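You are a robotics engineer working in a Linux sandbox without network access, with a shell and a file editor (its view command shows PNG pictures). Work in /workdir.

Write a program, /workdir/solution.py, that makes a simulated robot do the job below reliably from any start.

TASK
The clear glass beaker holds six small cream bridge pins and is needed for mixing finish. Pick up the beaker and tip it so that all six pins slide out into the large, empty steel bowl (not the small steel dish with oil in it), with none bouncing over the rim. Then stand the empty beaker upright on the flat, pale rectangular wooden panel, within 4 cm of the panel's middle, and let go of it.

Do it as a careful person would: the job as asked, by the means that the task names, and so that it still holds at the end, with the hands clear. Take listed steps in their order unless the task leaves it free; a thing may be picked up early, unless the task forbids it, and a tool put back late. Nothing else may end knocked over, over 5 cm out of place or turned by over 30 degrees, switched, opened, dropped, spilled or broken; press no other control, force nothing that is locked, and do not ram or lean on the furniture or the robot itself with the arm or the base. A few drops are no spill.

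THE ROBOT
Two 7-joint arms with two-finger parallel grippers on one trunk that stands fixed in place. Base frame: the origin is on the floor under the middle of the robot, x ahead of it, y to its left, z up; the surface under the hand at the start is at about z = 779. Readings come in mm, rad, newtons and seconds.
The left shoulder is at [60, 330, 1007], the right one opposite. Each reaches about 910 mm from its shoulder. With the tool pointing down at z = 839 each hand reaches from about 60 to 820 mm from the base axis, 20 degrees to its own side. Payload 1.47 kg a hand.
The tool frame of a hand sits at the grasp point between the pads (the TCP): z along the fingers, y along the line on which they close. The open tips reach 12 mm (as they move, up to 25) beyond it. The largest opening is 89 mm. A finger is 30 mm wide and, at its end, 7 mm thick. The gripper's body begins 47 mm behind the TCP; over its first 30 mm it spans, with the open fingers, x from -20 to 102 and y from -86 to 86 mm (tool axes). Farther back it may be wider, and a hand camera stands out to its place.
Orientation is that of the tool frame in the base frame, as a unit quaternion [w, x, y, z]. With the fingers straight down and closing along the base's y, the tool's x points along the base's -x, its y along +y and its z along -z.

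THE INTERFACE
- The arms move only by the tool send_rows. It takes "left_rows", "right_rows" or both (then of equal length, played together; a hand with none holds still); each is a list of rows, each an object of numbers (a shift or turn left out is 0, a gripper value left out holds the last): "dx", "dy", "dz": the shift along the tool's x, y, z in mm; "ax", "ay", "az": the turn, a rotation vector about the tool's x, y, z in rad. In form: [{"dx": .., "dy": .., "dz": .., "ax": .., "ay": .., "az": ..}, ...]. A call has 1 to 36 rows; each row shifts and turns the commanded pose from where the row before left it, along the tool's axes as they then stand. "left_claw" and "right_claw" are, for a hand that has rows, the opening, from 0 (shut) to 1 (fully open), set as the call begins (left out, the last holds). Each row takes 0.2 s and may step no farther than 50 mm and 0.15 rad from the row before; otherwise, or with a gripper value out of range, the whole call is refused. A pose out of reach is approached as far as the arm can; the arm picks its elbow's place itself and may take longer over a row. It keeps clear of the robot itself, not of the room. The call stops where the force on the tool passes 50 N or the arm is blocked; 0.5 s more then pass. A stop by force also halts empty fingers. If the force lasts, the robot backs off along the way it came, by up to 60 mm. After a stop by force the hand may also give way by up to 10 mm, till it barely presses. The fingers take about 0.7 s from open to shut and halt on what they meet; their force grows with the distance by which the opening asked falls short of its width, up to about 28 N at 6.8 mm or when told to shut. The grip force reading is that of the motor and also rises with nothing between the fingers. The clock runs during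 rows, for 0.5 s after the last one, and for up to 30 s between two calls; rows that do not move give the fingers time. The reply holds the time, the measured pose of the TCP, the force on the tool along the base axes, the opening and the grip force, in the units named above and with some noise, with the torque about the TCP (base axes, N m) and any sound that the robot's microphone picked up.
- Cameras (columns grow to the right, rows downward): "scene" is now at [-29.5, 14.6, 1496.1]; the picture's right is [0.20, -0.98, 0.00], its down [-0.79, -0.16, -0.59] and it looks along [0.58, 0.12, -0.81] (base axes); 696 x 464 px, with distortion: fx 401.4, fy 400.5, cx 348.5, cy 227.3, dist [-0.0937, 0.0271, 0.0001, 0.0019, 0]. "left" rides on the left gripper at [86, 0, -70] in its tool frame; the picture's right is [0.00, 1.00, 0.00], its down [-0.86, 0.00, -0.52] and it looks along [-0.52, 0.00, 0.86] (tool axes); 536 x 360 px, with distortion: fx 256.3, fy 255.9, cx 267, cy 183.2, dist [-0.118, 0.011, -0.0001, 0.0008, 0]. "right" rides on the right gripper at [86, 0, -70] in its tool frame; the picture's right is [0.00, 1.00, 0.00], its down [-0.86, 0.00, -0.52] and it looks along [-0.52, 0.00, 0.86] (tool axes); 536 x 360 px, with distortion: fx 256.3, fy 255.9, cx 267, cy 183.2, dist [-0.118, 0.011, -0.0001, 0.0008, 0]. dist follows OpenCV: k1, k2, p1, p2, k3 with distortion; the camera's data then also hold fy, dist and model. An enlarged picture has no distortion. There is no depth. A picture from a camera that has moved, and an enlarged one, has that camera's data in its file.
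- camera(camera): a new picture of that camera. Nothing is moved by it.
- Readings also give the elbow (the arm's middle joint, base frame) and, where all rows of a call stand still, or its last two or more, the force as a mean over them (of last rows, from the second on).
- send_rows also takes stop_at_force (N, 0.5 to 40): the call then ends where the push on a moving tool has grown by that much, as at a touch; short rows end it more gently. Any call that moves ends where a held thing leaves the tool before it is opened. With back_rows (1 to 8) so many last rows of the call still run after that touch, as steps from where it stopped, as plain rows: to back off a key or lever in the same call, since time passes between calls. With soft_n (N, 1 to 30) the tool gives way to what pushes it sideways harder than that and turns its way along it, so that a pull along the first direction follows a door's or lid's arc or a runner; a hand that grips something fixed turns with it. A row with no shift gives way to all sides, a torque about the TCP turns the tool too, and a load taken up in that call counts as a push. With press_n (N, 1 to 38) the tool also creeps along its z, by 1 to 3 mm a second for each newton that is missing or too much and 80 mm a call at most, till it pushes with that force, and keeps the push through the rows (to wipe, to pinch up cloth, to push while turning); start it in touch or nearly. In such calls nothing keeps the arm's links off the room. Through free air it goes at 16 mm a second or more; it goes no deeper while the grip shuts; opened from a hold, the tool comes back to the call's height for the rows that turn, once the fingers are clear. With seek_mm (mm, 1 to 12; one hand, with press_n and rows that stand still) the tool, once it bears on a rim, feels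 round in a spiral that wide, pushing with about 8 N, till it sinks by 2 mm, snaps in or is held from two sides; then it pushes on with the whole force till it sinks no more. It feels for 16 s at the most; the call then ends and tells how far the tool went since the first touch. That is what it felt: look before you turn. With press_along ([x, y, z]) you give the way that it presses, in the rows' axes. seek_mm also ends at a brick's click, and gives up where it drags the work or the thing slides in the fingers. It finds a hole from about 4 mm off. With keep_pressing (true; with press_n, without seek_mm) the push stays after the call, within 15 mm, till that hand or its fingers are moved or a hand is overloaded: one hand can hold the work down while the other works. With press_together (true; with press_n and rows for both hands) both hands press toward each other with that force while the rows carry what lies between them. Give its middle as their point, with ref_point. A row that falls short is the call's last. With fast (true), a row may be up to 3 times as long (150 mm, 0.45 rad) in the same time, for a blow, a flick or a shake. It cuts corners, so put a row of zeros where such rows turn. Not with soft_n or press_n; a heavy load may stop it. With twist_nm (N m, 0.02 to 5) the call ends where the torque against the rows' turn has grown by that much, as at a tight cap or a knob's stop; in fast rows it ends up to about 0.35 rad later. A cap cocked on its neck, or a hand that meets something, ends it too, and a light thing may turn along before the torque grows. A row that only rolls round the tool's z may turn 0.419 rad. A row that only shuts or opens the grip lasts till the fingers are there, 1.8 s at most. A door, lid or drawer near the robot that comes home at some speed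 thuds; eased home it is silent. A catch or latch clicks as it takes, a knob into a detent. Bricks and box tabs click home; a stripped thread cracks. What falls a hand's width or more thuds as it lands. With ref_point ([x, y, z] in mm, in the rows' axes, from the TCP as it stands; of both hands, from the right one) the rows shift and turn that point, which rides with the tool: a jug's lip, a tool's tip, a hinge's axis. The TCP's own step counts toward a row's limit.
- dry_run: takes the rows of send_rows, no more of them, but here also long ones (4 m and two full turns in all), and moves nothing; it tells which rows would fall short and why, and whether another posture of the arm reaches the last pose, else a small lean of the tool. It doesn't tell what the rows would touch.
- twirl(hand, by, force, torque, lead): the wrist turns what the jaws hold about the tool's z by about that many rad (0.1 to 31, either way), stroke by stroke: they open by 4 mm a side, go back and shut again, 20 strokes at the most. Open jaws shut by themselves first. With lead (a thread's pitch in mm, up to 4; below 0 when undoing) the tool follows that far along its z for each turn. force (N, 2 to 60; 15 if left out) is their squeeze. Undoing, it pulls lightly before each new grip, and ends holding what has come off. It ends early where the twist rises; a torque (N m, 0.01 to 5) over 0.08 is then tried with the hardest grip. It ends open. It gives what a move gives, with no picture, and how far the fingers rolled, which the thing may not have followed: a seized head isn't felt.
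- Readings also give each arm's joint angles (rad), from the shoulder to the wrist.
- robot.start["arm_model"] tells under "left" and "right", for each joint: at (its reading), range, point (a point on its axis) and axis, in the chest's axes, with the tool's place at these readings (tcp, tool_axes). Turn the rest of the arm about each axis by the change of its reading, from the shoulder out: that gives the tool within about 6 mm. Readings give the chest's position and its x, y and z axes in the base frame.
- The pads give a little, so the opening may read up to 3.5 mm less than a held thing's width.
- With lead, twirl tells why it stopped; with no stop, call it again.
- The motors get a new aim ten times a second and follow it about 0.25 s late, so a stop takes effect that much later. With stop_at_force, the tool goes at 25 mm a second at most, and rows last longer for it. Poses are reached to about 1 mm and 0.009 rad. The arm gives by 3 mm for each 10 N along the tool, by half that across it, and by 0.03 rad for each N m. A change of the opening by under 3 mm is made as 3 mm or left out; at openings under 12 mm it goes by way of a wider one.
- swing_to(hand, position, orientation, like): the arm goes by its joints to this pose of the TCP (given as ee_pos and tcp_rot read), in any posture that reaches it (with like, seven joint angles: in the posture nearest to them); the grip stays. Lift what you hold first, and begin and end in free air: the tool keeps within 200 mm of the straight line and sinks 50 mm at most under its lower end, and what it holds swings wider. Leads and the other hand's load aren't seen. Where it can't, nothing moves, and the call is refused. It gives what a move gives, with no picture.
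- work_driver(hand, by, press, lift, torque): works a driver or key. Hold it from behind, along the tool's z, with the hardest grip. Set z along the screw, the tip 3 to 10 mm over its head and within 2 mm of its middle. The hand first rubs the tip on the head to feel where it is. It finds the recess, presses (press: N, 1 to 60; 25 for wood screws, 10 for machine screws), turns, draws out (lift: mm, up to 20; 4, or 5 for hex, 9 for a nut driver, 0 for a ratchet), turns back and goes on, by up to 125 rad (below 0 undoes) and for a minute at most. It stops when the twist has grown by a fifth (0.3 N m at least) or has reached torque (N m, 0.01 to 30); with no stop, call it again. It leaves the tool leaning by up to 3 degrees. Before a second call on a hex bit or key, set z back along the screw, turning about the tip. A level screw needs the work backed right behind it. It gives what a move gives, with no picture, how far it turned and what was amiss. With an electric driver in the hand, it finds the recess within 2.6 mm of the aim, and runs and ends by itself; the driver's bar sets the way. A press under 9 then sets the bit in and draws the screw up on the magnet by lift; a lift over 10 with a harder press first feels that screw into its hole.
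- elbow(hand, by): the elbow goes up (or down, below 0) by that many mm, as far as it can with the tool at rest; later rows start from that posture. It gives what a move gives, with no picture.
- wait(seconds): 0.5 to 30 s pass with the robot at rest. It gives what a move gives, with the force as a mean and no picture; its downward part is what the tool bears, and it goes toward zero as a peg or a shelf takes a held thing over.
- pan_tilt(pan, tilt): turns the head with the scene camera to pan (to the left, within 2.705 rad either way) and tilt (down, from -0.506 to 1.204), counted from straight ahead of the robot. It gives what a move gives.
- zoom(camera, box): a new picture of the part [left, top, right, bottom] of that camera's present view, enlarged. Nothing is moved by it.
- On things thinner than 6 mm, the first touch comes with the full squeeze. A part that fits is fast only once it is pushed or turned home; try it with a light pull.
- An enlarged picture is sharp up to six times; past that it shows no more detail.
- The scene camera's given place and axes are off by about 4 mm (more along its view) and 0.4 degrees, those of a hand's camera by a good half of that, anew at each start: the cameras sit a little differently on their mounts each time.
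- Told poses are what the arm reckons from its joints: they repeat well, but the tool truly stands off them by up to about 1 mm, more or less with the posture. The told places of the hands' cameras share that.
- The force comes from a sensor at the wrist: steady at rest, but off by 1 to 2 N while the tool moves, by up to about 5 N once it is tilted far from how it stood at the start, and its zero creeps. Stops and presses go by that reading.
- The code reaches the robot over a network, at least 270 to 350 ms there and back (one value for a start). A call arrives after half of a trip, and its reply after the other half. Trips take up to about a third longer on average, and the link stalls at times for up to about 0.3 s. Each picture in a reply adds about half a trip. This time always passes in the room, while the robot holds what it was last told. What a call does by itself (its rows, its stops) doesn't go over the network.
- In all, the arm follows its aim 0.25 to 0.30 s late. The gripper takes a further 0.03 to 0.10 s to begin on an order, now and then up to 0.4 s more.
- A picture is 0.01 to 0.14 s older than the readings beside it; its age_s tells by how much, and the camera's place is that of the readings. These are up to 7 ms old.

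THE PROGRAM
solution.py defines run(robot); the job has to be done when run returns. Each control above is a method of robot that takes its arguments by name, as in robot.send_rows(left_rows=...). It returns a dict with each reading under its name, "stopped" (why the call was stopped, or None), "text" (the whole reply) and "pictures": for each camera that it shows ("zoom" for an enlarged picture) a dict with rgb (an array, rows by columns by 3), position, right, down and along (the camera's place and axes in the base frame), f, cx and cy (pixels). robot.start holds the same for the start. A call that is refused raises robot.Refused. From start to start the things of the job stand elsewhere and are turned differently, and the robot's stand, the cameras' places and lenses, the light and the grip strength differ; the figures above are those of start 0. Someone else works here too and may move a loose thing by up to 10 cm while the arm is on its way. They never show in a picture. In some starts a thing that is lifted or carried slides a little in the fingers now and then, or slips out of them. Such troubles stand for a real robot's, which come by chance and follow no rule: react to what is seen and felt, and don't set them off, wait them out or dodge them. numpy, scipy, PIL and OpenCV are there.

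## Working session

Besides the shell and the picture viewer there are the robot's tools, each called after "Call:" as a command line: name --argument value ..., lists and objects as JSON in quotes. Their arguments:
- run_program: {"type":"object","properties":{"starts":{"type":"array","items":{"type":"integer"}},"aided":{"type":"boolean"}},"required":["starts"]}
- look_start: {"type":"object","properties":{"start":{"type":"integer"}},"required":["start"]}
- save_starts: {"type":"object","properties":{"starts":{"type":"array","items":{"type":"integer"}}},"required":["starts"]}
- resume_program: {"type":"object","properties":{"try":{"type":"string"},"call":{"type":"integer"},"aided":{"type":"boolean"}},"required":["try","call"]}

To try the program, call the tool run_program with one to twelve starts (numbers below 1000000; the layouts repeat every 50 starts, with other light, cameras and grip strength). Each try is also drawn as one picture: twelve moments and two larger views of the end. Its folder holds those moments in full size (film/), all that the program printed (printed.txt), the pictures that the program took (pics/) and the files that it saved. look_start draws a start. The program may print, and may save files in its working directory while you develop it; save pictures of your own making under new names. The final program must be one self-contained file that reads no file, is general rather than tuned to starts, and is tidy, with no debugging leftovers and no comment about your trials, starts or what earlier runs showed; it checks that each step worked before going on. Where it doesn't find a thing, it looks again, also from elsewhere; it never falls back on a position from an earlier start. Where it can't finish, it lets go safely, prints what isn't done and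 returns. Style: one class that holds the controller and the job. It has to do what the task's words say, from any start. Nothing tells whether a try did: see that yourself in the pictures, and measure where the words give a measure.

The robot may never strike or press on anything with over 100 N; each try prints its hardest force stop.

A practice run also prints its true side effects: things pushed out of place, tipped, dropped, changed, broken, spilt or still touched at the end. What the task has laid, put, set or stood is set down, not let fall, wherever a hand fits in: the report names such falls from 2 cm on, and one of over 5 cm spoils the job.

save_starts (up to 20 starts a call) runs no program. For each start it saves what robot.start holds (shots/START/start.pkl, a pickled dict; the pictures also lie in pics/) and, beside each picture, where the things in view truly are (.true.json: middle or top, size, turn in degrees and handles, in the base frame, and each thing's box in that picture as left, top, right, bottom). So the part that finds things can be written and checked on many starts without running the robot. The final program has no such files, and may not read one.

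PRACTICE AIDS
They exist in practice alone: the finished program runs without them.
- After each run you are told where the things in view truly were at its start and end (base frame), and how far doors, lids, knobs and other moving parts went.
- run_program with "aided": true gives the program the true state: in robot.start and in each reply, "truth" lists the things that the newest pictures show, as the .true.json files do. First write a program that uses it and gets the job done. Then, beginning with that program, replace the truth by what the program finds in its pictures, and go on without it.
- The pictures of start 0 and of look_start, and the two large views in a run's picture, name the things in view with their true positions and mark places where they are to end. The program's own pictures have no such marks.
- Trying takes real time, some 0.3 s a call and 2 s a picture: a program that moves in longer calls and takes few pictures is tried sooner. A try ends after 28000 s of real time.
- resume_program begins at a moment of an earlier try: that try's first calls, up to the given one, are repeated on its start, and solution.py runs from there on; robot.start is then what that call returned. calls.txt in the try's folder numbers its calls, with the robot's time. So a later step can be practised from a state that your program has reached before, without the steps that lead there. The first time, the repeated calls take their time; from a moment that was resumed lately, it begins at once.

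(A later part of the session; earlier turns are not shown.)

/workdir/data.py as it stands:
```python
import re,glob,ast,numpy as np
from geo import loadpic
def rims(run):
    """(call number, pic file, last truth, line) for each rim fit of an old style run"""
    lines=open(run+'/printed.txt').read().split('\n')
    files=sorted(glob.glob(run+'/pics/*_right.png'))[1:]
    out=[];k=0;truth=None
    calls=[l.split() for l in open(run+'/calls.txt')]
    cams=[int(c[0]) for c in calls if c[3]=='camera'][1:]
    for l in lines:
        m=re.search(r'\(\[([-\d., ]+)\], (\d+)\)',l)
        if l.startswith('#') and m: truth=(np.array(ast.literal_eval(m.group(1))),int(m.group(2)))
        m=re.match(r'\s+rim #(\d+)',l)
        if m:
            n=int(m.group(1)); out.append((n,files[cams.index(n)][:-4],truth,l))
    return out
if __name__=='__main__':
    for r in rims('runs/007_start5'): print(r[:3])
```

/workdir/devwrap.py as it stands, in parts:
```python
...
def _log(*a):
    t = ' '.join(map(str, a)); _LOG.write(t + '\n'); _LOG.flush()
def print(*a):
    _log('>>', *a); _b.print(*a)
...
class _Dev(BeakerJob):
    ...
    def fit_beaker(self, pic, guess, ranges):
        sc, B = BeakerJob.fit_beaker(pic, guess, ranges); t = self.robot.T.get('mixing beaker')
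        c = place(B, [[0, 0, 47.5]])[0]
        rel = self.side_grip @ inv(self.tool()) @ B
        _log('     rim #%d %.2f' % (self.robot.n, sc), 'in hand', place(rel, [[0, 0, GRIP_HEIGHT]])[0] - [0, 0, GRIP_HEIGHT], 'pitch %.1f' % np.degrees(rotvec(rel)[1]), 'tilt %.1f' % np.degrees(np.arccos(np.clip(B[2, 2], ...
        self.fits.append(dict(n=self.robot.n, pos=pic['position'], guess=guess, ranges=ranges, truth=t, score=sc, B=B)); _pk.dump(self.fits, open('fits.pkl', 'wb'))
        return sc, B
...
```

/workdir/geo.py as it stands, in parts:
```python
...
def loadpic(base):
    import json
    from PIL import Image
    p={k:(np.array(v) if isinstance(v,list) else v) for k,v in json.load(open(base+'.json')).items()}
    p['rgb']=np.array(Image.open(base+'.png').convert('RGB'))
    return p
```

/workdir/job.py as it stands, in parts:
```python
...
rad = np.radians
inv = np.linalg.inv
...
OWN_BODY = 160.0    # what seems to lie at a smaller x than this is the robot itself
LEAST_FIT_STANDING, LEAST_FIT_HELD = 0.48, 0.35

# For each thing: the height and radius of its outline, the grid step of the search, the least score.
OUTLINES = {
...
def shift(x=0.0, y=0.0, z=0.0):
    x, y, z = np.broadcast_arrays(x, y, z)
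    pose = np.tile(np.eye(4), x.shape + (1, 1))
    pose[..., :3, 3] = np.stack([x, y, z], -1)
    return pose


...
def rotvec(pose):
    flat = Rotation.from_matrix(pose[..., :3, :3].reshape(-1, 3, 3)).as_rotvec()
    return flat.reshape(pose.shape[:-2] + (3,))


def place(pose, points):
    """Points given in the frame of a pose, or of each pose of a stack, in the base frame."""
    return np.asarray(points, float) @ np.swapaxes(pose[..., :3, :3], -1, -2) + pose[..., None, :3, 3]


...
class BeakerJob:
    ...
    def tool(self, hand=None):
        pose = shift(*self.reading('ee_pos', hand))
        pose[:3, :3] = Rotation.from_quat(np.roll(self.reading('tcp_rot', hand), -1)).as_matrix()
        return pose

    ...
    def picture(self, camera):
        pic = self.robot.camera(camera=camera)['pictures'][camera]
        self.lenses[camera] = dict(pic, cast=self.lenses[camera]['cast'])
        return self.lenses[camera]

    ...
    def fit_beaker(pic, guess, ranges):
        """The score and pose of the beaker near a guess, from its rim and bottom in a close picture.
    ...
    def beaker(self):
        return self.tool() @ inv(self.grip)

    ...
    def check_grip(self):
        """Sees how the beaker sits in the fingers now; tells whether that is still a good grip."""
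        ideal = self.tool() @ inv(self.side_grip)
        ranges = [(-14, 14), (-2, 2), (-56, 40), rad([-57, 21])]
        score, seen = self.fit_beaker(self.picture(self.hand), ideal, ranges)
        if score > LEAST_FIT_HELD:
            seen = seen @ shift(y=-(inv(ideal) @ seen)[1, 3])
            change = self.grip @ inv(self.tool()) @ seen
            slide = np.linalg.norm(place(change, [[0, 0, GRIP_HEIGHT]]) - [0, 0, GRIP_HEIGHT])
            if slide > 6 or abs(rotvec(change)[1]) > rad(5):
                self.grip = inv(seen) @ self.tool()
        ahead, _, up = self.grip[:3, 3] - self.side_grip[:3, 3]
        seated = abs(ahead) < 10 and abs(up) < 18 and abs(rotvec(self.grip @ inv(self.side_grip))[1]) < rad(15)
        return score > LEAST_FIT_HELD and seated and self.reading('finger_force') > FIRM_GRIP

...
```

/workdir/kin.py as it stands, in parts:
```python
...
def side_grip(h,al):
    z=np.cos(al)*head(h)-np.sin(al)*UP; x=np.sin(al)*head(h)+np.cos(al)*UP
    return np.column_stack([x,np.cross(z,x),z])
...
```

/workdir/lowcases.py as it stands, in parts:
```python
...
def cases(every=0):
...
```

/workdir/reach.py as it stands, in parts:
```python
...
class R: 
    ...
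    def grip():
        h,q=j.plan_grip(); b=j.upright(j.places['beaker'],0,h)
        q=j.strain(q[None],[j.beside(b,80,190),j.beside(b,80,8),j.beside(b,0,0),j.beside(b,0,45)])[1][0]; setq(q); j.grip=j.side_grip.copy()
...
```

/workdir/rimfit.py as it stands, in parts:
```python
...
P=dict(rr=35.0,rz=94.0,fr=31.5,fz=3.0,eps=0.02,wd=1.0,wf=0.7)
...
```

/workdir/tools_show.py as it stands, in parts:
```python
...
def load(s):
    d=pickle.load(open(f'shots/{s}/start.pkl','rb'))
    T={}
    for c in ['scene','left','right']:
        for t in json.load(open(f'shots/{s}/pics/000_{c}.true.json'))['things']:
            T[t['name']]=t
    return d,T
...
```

View /workdir/pics/a.png

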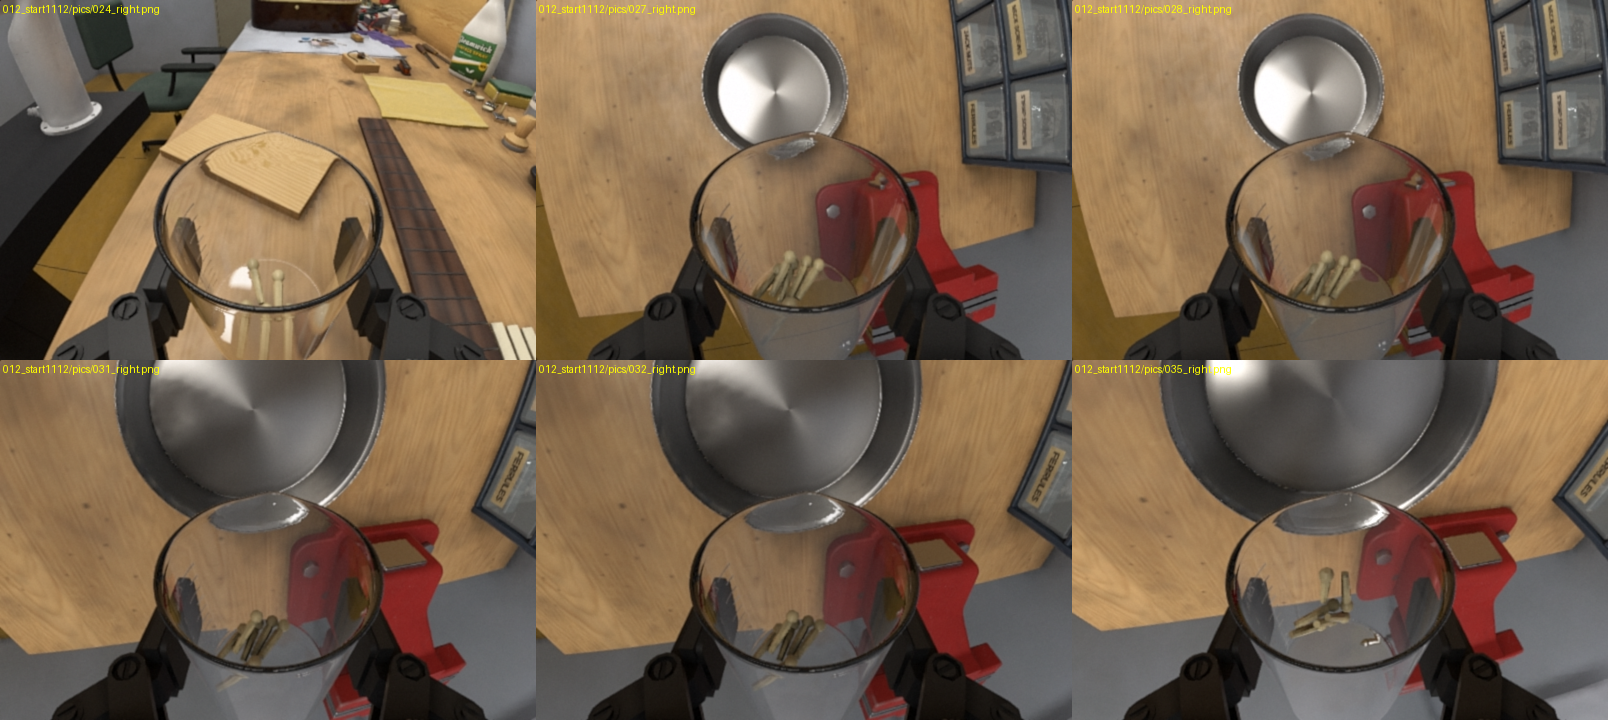

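```bash
cd /workdir && cat fitdata.py && cat > hyst.py <<'EOF'
from lowcases import *
from multiprocessing import Pool
import pickle
np.set_printoptions(precision=2,suppress=True,linewidth=200)
def one(c):
    p=loadpic(c[2])
    s,B=BeakerJob.fit_beaker(p,c[3],[(-14, 14), (-2, 2), (-56, 40), rad([-57, 21])])
    s0,B0=BeakerJob.fit_beaker(p,c[3],[(-2,2),(-2,2),(-2,2),(0,0)])
    rel=inv(c[3])@B; rel0=inv(c[3])@B0
    true=(inv(c[3])@np.r_[c[4],1])[:3]-[0,0,47.5]
    gt=np.degrees(np.arccos(np.clip(c[3][2,2],-1,1)))
    return np.r_[s,s0,place(rel,[[0,0,47.5]])[0]-[0,0,47.5],np.degrees(rotvec(rel)[1]),place(rel0,[[0,0,47.5]])[0]-[0,0,47.5],true,c[5]-gt]
if __name__=='__main__':
    cv2.setNumThreads(1); C=cases(every=1); print(len(C))
    with Pool(2) as P: R=np.array(P.map(one,C))
    pickle.dump(([c[:2] for c in C],R),open('hyst.pkl','wb'))
EOF
time python3 hyst.py
```

```text
import glob,pickle,json,numpy as np
from geo import loadpic
def fits(run):
    F=pickle.load(open(run+'/fits.pkl','rb'))
    metas={f[:-5]:json.load(open(f)) for f in sorted(glob.glob(run+'/pics/*_right.json')+glob.glob(run+'/pics/*_left.json'))}
    # calls.txt gives the order of the camera calls
    used=''
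    for f in F:
        c=[k for k,m in metas.items() if np.abs(np.array(m['position'])-f['pos']).max()<0.06 and k>=used]
        f['file']=used=c[0] if len(c)==1 or c[0]!=used else c[1]
    return F
649
real	8m29.627s
user	15m5.221s
sys	1m27.411s
```

```bash
cd /workdir && python3 - <<'EOF'
import pickle,numpy as np
np.set_printoptions(precision=2,suppress=True,linewidth=200)
N,R=pickle.load(open('hyst.pkl','rb'))
true=np.linalg.norm(R[:,9:12],axis=1); tp=np.abs(R[:,12])
still=(true<4.5)&(tp<2.5); big=(true>12)|(tp>10)
m=R[:,0]-R[:,1]
print('still',still.sum(),np.percentile(m[still],[0,50,90,99,100]),'s0 min',np.sort(R[still,1])[:6])
print('big',big.sum(),np.sort(m[big])[:10], 's0 max', np.sort(R[big,1])[-6:])
for n,r,mm in zip(N,R,m):
    t=np.linalg.norm(r[9:12])
    if not((t<4.5 and abs(r[12])<2.5) or t>12 or abs(r[12])>10): print(n,'margin %.2f'%mm,r[2:6],'true',r[9:13])
est=np.linalg.norm(R[:,2:5],axis=1)
print('false slides', ((est>6)|(np.abs(R[:,5])>5))[still].sum(), m[still&((est>6)|(np.abs(R[:,5])>5))])
EOF
```

```text
still 472 [0.   0.01 0.06 0.16 0.21] s0 min [0.39 0.43 0.44 0.44 0.44 0.45]
big 55 [0.29 0.31 0.33 0.34 0.36 0.37 0.39 0.4  0.41 0.42] s0 max [0.3  0.32 0.37 0.44 0.45 0.47]
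('008_start5', 29) margin 0.19 [ 2.69  2.   -1.09 -3.75] true [-0.13 -0.1  -0.21 -2.51]
('008_start5', 40) margin 0.17 [ 3.68  1.75 -3.76 -4.13] true [ 2.12 -0.4  -2.85 -3.5 ]
('008_start5', 43) margin 0.20 [ 3.02  2.   -2.32 -3.75] true [ 1.98 -0.31 -2.25 -3.6 ]
('008_start5', 46) margin 0.18 [ 2.58  1.   -3.35 -3.75] true [ 1.29 -0.46 -2.52 -3.6 ]
('008_start7', 22) margin 0.02 [ 1.31  2.    0.77 -0.75] true [ 5.17 -1.16  0.58 -0.5 ]
('008_start7', 24) margin 0.01 [ 0.78  1.5   0.76 -0.38] true [ 4.98 -2.06  1.29 -0.55]
('008_start7', 26) margin 0.08 [ 1.85  1.75  0.54 -1.13] true [ 5.23 -1.36  0.82 -0.09]
('008_start7', 29) margin 0.06 [ 2.89  1.5   0.32 -1.5 ] true [ 5.52 -0.91  0.83 -0.24]
('008_start7', 32) margin 0.07 [ 7.77  1.75 -0.63 -6.75] true [ 5.18 -0.96  0.64 -0.74]
('008_start7', 34) margin 0.01 [ 1.28  2.    1.01 -0.38] true [ 4.98 -1.05  0.39 -0.49]
('009_start16', 22) margin 0.03 [ 1.29  0.5   2.27 -0.75] true [ 4.61  0.09  0.62 -0.46]
('009_start16', 24) margin 0.02 [ 1.29 -0.    2.52 -0.75] true [ 4.44 -1.    0.1  -0.41]
('009_start16', 32) margin 0.06 [-0.29  0.5   3.26  1.12] true [ 4.59 -0.95 -0.26 -0.53]
('009_start16', 40) margin 0.01 [ 1.52  0.75  2.51 -0.37] true [ 4.55  0.61  0.72 -0.51]
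('009_start16', 43) margin 0.01 [ 1.55  0.25  1.52 -0.75] true [ 4.82 -0.71 -0.2  -0.09]
('009_start19', 32) margin 0.14 [ 2.69 -0.75 -1.09 -3.75] true [ 5.38 -0.13 -0.5  -2.77]
('009_start19', 34) margin 0.18 [ 2.32 -0.75 -0.64 -3.  ] true [ 6.24 -0.33 -0.2  -3.46]
('009_start19', 36) margin 0.28 [ 4.08 -1.5  -0.25 -7.88] true [ 6.55 -0.47  1.06 -6.63]
('009_start19', 40) margin 0.37 [ 5.74 -0.75 -0.99 -8.25] true [ 7.08  0.09  1.77 -7.81]
('009_start19', 43) margin 0.35 [ 4.72 -0.5  -0.89 -8.25] true [ 6.71  0.02  1.97 -8.1 ]
('009_start19', 47) margin 0.30 [ 4.82 -0.5  -1.63 -8.25] true [ 7.05 -0.57  1.33 -7.64]
('009_start22', 27) margin 0.28 [  1.23   0.75 -10.25  -9.  ] true [ 0.24 -0.58 -5.72 -8.38]
('009_start22', 30) margin 0.31 [ 2.28 -0.25 -9.83 -9.38] true [ 0.56 -1.99 -5.92 -9.25]
('009_start22', 33) margin 0.32 [ 1.55  1.   -9.69 -8.62] true [ 0.1  -0.77 -6.09 -8.42]
('009_start22', 41) margin 0.42 [  1.6    0.75  -9.52 -12.75] true [-0.37 -0.99 -5.05 -6.38]
('009_start22', 44) margin 0.41 [  0.91   1.    -9.15 -12.38] true [-0.3  -0.02 -5.04 -6.42]
('009_start22', 47) margin 0.35 [  1.1    0.5   -8.85 -12.38] true [-1.2  -1.33 -4.37 -6.28]
('009_start22', 50) margin 0.34 [  1.55   0.5   -9.27 -12.75] true [-0.57 -0.5  -4.68 -6.32]
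('009_start31', 108) margin 0.19 [ 3.1   0.75 -0.33 -3.37] true [ 2.93  0.79 -1.51  2.85]
('009_start31', 111) margin 0.17 [ 2.09 -0.   -0.9  -3.  ] true [ 2.17 -0.08 -2.23  2.7 ]
('010_start24', 23) margin 0.00 [ 0.25  1.25 -1.25  0.  ] true [ 5.89 -0.53  0.37 -0.19]
('010_start24', 25) margin 0.00 [ 2.05  1.75 -2.24 -0.38] true [ 4.45 -0.96  0.14 -0.07]
('010_start24', 28) margin 0.03 [ 3.13  2.   -1.19 -1.13] true [5.31 0.1  0.25 0.28]
('010_start24', 31) margin 0.02 [ 1.42  2.   -0.77  0.75] true [ 5.09 -0.11  0.63  0.06]
('010_start24', 33) margin 0.00 [ 1.71  2.25 -0.01  0.38] true [4.7  0.14 0.89 0.52]
('010_start24', 39) margin 0.00 [ 0.5  2.5 -0.5  0. ] true [ 5.34 -0.18  0.7  -0.07]
('010_start24', 42) margin 0.00 [1.22 2.5  0.49 0.37] true [ 6.58  0.46  1.76 -0.24]
('010_start24', 46) margin 0.01 [-0.04  2.5  -0.25  0.37] true [ 5.26  0.71  0.34 -0.36]
('010_start24', 48) margin 0.01 [ 0.46  1.75 -0.5   0.37] true [ 5.28 -0.49  0.65 -0.3 ]
('010_start25', 54) margin 0.20 [ 2.4   0.5  -1.05 -5.63] true [ 3.11 -0.82 -0.15 -4.4 ]
('010_start25', 57) margin 0.17 [ 1.78  1.   -1.13 -4.5 ] true [ 3.68 -0.85 -0.33 -3.76]
('010_start25', 59) margin 0.25 [ 1.91  1.25 -0.13 -4.13] true [ 4.34  0.23  0.41 -3.75]
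('010_start25', 61) margin 0.19 [ 1.32  0.5  -1.67 -4.5 ] true [ 3.68 -0.06 -0.3  -3.76]
('010_start25', 65) margin 0.24 [ 2.58  0.25 -1.82 -4.5 ] true [ 3.96 -1.36  0.13 -4.65]
('010_start25', 68) margin 0.24 [ 2.09  1.25 -1.35 -4.87] true [ 4.12  0.4  -0.33 -4.62]
('010_start25', 71) margin 0.23 [ 2.13  0.75 -1.85 -4.88] true [ 3.43 -0.44 -0.64 -4.32]
('010_start25', 73) margin 0.20 [ 1.59  0.5  -1.39 -4.88] true [ 3.79 -0.37 -0.14 -4.05]
('010_start26', 55) margin 0.23 [ 2.78  1.5  -1.82 -4.12] true [ 3.89 -0.35  0.2  -3.3 ]
('010_start26', 58) margin 0.17 [ 2.42  1.5  -1.62 -3.37] true [ 2.65 -0.48 -0.13 -2.51]
('010_start26', 61) margin 0.18 [ 3.88  1.5  -1.7  -4.87] true [ 2.65 -0.09 -0.36 -2.97]
('010_start26', 63) margin 0.22 [ 1.84  0.75 -0.91 -3.  ] true [ 3.3  -0.22 -0.52 -3.31]
('010_start26', 65) margin 0.21 [ 2.54  1.75 -2.6  -3.75] true [ 2.64 -0.72 -0.78 -2.95]
('010_start26', 69) margin 0.20 [ 2.2   1.25 -2.13 -3.37] true [ 3.42 -0.48 -0.25  2.62]
('010_start26', 72) margin 0.24 [ 2.54  1.25 -2.6  -3.75] true [ 2.84 -0.16 -1.3   2.98]
('010_start26', 75) margin 0.20 [ 2.75  1.25 -2.09 -3.75] true [ 3.5   0.38 -1.1   2.93]
('010_start26', 77) margin 0.20 [ 2.52  1.   -2.35 -3.75] true [ 3.21  0.4  -1.    2.98]
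('010_start28', 22) margin 0.05 [ 0.91  1.75 -2.48 -1.12] true [ 4.61 -0.08 -0.88 -0.4 ]
('010_start28', 38) margin 0.28 [-1.51  1.75 -7.21 -5.62] true [ 1.6   0.31 -5.31  4.79]
('010_start28', 41) margin 0.32 [-2.09  1.25 -7.24 -5.25] true [ 1.35 -0.31 -4.4  -4.9 ]
('010_start28', 44) margin 0.32 [-2.57  0.75 -7.54 -5.25] true [ 0.18 -0.5  -4.65 -4.39]
('010_start28', 46) margin 0.27 [-2.34  1.25 -7.27 -5.25] true [ 0.95  0.1  -4.58 -5.32]
('010_start29', 25) margin 0.23 [ 1.07 -1.    0.05 -3.37] true [ 1.99  0.42 -1.45 -3.18]
('010_start29', 28) margin 0.12 [ 1.73  0.    1.08 -3.  ] true [ 3.05  0.51 -0.54 -2.53]
('010_start29', 31) margin 0.19 [ 3.05 -0.25  1.46 -4.13] true [ 2.67  0.65 -0.37 -2.86]
('010_start29', 33) margin 0.19 [ 0.93 -0.25  2.04 -3.  ] true [ 1.92  0.66 -0.42 -2.62]
('010_start29', 35) margin 0.20 [ 1.56 -0.5   0.33 -3.37] true [ 2.71  1.   -1.18 -2.95]
('010_start29', 39) margin 0.17 [ 2.05 -0.25 -0.15 -3.  ] true [ 1.89  0.6  -2.4   2.84]
('010_start29', 42) margin 0.21 [ 2.76  0.    0.64 -3.  ] true [ 2.6   1.05 -1.82  2.61]
('010_start29', 45) margin 0.22 [ 1.76 -0.5   0.59 -3.  ] true [ 2.02  0.87 -1.41  2.72]
('010_start29', 47) margin 0.17 [ 0.69 -1.    0.77 -2.25] true [ 1.16  1.18 -2.22  2.74]
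('010_start30', 25) margin 0.02 [ 0.92 -0.   -0.26  0.75] true [ 4.47 -1.14 -0.05 -0.28]
('010_start30', 31) margin 0.00 [ 2.46  0.75 -1.27  0.38] true [ 4.98 -1.04 -0.96  0.23]
('010_start30', 33) margin 0.00 [ 3.    1.25 -0.25  0.  ] true [5.47 0.33 0.4  0.2 ]
('010_start33', 38) margin 0.40 [  1.62  -0.75 -10.45  -9.37] true [-0.68 -0.12 -8.7   8.85]
('010_start33', 41) margin 0.42 [  1.19  -1.25 -10.    -9.  ] true [-0.89 -0.71 -7.37 -8.45]
('010_start33', 44) margin 0.46 [  1.02  -0.75 -12.36 -10.5 ] true [ -1.67   0.3  -10.03  -8.34]
('010_start33', 46) margin 0.46 [ -0.32  -1.   -11.8   -9.75] true [-2.32 -0.27 -9.83 -8.58]
('010_start38', 96) margin 0.15 [ 1.47 -0.75  6.55 -1.88] true [ 0.71 -1.28  8.18 -1.11]
('010_start38', 98) margin 0.07 [ 0.24 -0.25  6.25 -0.75] true [ 1.22 -1.39  8.83 -1.72]
('010_start38', 105) margin 0.17 [-1.49  0.25 -4.76 -7.13] true [-1.58 -0.71  0.49 -3.94]
('010_start38', 109) margin 0.08 [-1.12 -0.75 -5.73 -7.12] true [-1.25 -1.06  0.15 -4.72]
('010_start38', 111) margin 0.19 [-2.65 -0.75 -3.3  -5.63] true [-2.22 -1.53 -0.35 -6.25]
('011_start1122', 48) margin 0.07 [0.5  3.75 8.5  0.  ] true [ 2.74 -0.79  5.67 -0.49]
('011_start1122', 50) margin 0.07 [1.75 5.25 7.   0.  ] true [ 2.9  -1.35  5.08  0.01]
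('011_start1122', 52) margin 0.10 [0.05 5.   7.5  1.5 ] true [ 1.66 -0.46  5.84  0.75]
('011_start1122', 56) margin 0.31 [-0.44  5.5  -5.63 -6.75] true [ 0.42 -1.14 -6.12  1.57]
('011_start1122', 59) margin 0.10 [ 11.68   5.    -5.87 -25.12] true [-0.63 -0.99 -5.79 -5.6 ]
('011_start1122', 62) margin 0.20 [-1.32  5.25 -5.21 -6.38] true [-0.14 -1.74 -6.03 -5.59]
('011_start1122', 64) margin 0.35 [-1.91  5.25 -5.01 -6.  ] true [-0.4  -1.62 -5.67 -5.48]
('011_start1205', 24) margin 0.04 [ 5.09  1.75 -3.06 -2.25] true [ 6.59 -0.49 -2.   -0.87]
('011_start1205', 27) margin 0.10 [ 6.41  1.5  -3.22 -2.63] true [ 6.4  -0.82 -0.84 -1.02]
('011_start1205', 30) margin 0.05 [ 9.84  1.75 -5.09 -5.62] true [ 5.77 -0.68 -1.55 -1.2 ]
('011_start1205', 32) margin 0.03 [ 4.85  1.75 -2.19 -0.75] true [ 6.89 -0.98 -1.55 -1.32]
('011_start1205', 34) margin 0.01 [ 3.81  1.75 -3.23 -0.37] true [ 6.58 -1.07 -1.66 -0.63]
('011_start1205', 38) margin 0.07 [ 4.26  2.   -2.36 -1.87] true [ 6.6  -0.5  -0.81 -1.71]
('011_start1205', 40) margin 0.09 [ 3.78  1.25 -2.88 -1.88] true [ 6.77 -1.71 -1.39 -1.71]
('011_start1205', 41) margin 0.08 [ 4.74  1.   -3.63 -1.5 ] true [ 6.77 -1.71 -1.39 -0.71]
('011_start1205', 42) margin 0.08 [ 4.74  1.   -3.63 -1.5 ] true [ 6.77 -1.71 -1.39 -0.71]
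('011_start1205', 43) margin 0.07 [ 4.74  1.   -3.63 -1.5 ] true [ 6.77 -1.71 -1.39 -0.71]
('011_start1205', 44) margin 0.07 [ 4.09  1.   -3.1  -2.25] true [ 6.77 -1.71 -1.39 -0.71]
('011_start1205', 45) margin 0.07 [ 4.74  1.   -3.63 -1.5 ] true [ 6.77 -1.71 -1.39 -0.71]
('011_start1205', 46) margin 0.07 [ 3.78  1.   -3.13 -1.88] true [ 6.77 -1.71 -1.39 -0.71]
('011_start1205', 47) margin 0.06 [ 4.74  1.   -3.63 -1.5 ] true [ 6.77 -1.71 -1.39 -0.71]
('011_start1205', 48) margin 0.06 [ 4.74  1.   -3.63 -1.5 ] true [ 6.77 -1.71 -1.39 -0.71]
('011_start302', 65) margin 0.15 [ 2.96 -1.   -3.49 -6.  ] true [ 4.85 -1.27 -1.64 -4.97]
('011_start302', 68) margin 0.23 [ 4.02 -0.5  -2.04 -7.5 ] true [ 6.21 -0.51 -2.13 -6.75]
('011_start302', 71) margin 0.19 [  6.68  -0.25  -3.47 -10.13] true [ 6.45 -0.93 -1.57 -6.19]
('011_start302', 73) margin 0.32 [ 3.36 -0.5  -1.65 -6.75] true [ 6.37 -1.37 -1.31 -6.49]
('011_start302', 75) margin 0.19 [ 3.35 -0.75 -3.15 -7.12] true [ 6.07 -0.41 -1.91 -6.23]
('011_start302', 79) margin 0.42 [  4.46  -0.5   -3.79 -11.63] true [ 6.59 -0.55 -1.49 -1.25]
('011_start614', 30) margin 0.01 [ 2.37  1.    2.59 -2.25] true [ 4.97 -0.27 -1.13 -1.02]
('011_start614', 38) margin 0.07 [ 2.13  0.75  1.57 -1.88] true [ 5.05 -0.85 -0.35  0.71]
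('011_start717', 27) margin 0.05 [ 5.23 -0.5   1.27 -3.  ] true [ 5.36  0.5  -0.96 -1.87]
('011_start717', 30) margin 0.08 [ 5.63 -0.75  0.39 -4.12] true [ 4.87  0.07 -0.84 -2.44]
('011_start717', 32) margin 0.16 [ 3.88 -1.    2.15 -2.25] true [ 6.15 -0.21 -0.18 -1.79]
('011_start717', 34) margin 0.10 [ 3.86 -0.5   1.35 -1.5 ] true [ 5.94  0.82 -1.13 -1.71]
('011_start717', 38) margin 0.16 [ 4.76 -0.75 -0.04 -2.63] true [ 5.84  1.01 -0.87  1.57]
('011_start717', 40) margin 0.15 [ 5.04 -0.75  0.01 -3.  ] true [ 5.84  1.01 -0.87  1.57]
('011_start717', 42) margin 0.23 [ 3.06 -1.   -4.48 -6.  ] true [ 3.45  0.77 -4.33  4.71]
('011_start717', 44) margin 0.17 [ 2.75 -1.   -4.53 -5.62] true [ 3.96  0.09 -5.24  1.09]
('012_start1513', 45) margin 0.00 [ 1.5   1.5   4.25 -0.  ] true [4.53 1.09 1.55 0.03]
('012_start1513', 63) margin 0.01 [ 1.51  1.5   3.76 -0.38] true [ 4.37  1.34 -0.11 -0.11]
false slides 19 [0.06 0.01 0.05 0.09 0.03 0.13 0.03 0.16 0.02 0.04 0.02 0.03 0.04 0.08 0.02 0.03 0.02 0.02 0.03]
```

```bash
cd /workdir && python3 - <<'EOF'
s=open('job.py').read()
a=s.index("        ideal = self.tool() @ inv(self.side_grip)\n        ranges = [(-14, 14)")
b=s.index("        ahead, _, up = self.grip[:3, 3] - self.side_grip[:3, 3]")
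s=s[:a]+"""        pic, ideal = self.picture(self.hand), self.tool() @ inv(self.side_grip)
        unmoved = self.fit_beaker(pic, self.beaker(), [(-2, 2), (-2, 2), (-2, 2), (0, 0)])[0]
        score, seen = self.fit_beaker(pic, ideal, [(-14, 14), (-2, 2), (-56, 40), rad([-57, 21])])
        if score > max(LEAST_FIT_HELD, unmoved + SLIDE_MARGIN):
            self.grip = inv(seen @ shift(y=-(inv(ideal) @ seen)[1, 3])) @ self.tool()
"""+s[b:]
s=s.replace("LEAST_FIT_STANDING, LEAST_FIT_HELD = 0.48, 0.35\n","LEAST_FIT_STANDING, LEAST_FIT_HELD = 0.48, 0.35\nSLIDE_MARGIN = 0.1  # how much better another pose in the fingers has to fit to count as a slide\n")
open('job.py','w').write(s)
d=open('devwrap.py').read()
d=d.replace("""        sc, B = BeakerJob.fit_beaker(pic, guess, ranges); t = self.robot.T.get('mixing beaker')
""","""        sc, B = BeakerJob.fit_beaker(pic, guess, ranges); t = self.robot.T.get('mixing beaker')
        if ranges[0][1] == 2: _log('     unmoved #%d %.2f' % (self.robot.n, sc)); return sc, B
""")
open('devwrap.py','w').write(d)
EOF
sed -n '/def check_grip/,/def carry/p' job.py; cat job.py devwrap.py > solution.py && python3 -c "import solution" ; rm -f log.txt; grep -l "slid in the fingers" runs/*/log.txt
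```

```text
    def check_grip(self):
        """Sees how the beaker sits in the fingers now; tells whether that is still a good grip."""
        pic, ideal = self.picture(self.hand), self.tool() @ inv(self.side_grip)
        unmoved = self.fit_beaker(pic, self.beaker(), [(-2, 2), (-2, 2), (-2, 2), (0, 0)])[0]
        score, seen = self.fit_beaker(pic, ideal, [(-14, 14), (-2, 2), (-56, 40), rad([-57, 21])])
        if score > max(LEAST_FIT_HELD, unmoved + SLIDE_MARGIN):
            self.grip = inv(seen @ shift(y=-(inv(ideal) @ seen)[1, 3])) @ self.tool()
        ahead, _, up = self.grip[:3, 3] - self.side_grip[:3, 3]
        seated = abs(ahead) < 10 and abs(up) < 18 and abs(rotvec(self.grip @ inv(self.side_grip))[1]) < rad(15)
        return score > LEAST_FIT_HELD and seated and self.reading('finger_force') > FIRM_GRIP

    def carry(self, beakers, firmly=False, **options):
runs/009_start31/log.txt
runs/010_start25/log.txt
runs/010_start26/log.txt
runs/010_start36/log.txt
runs/010_start38/log.txt
runs/011_start302/log.txt
runs/011_start820/log.txt
```

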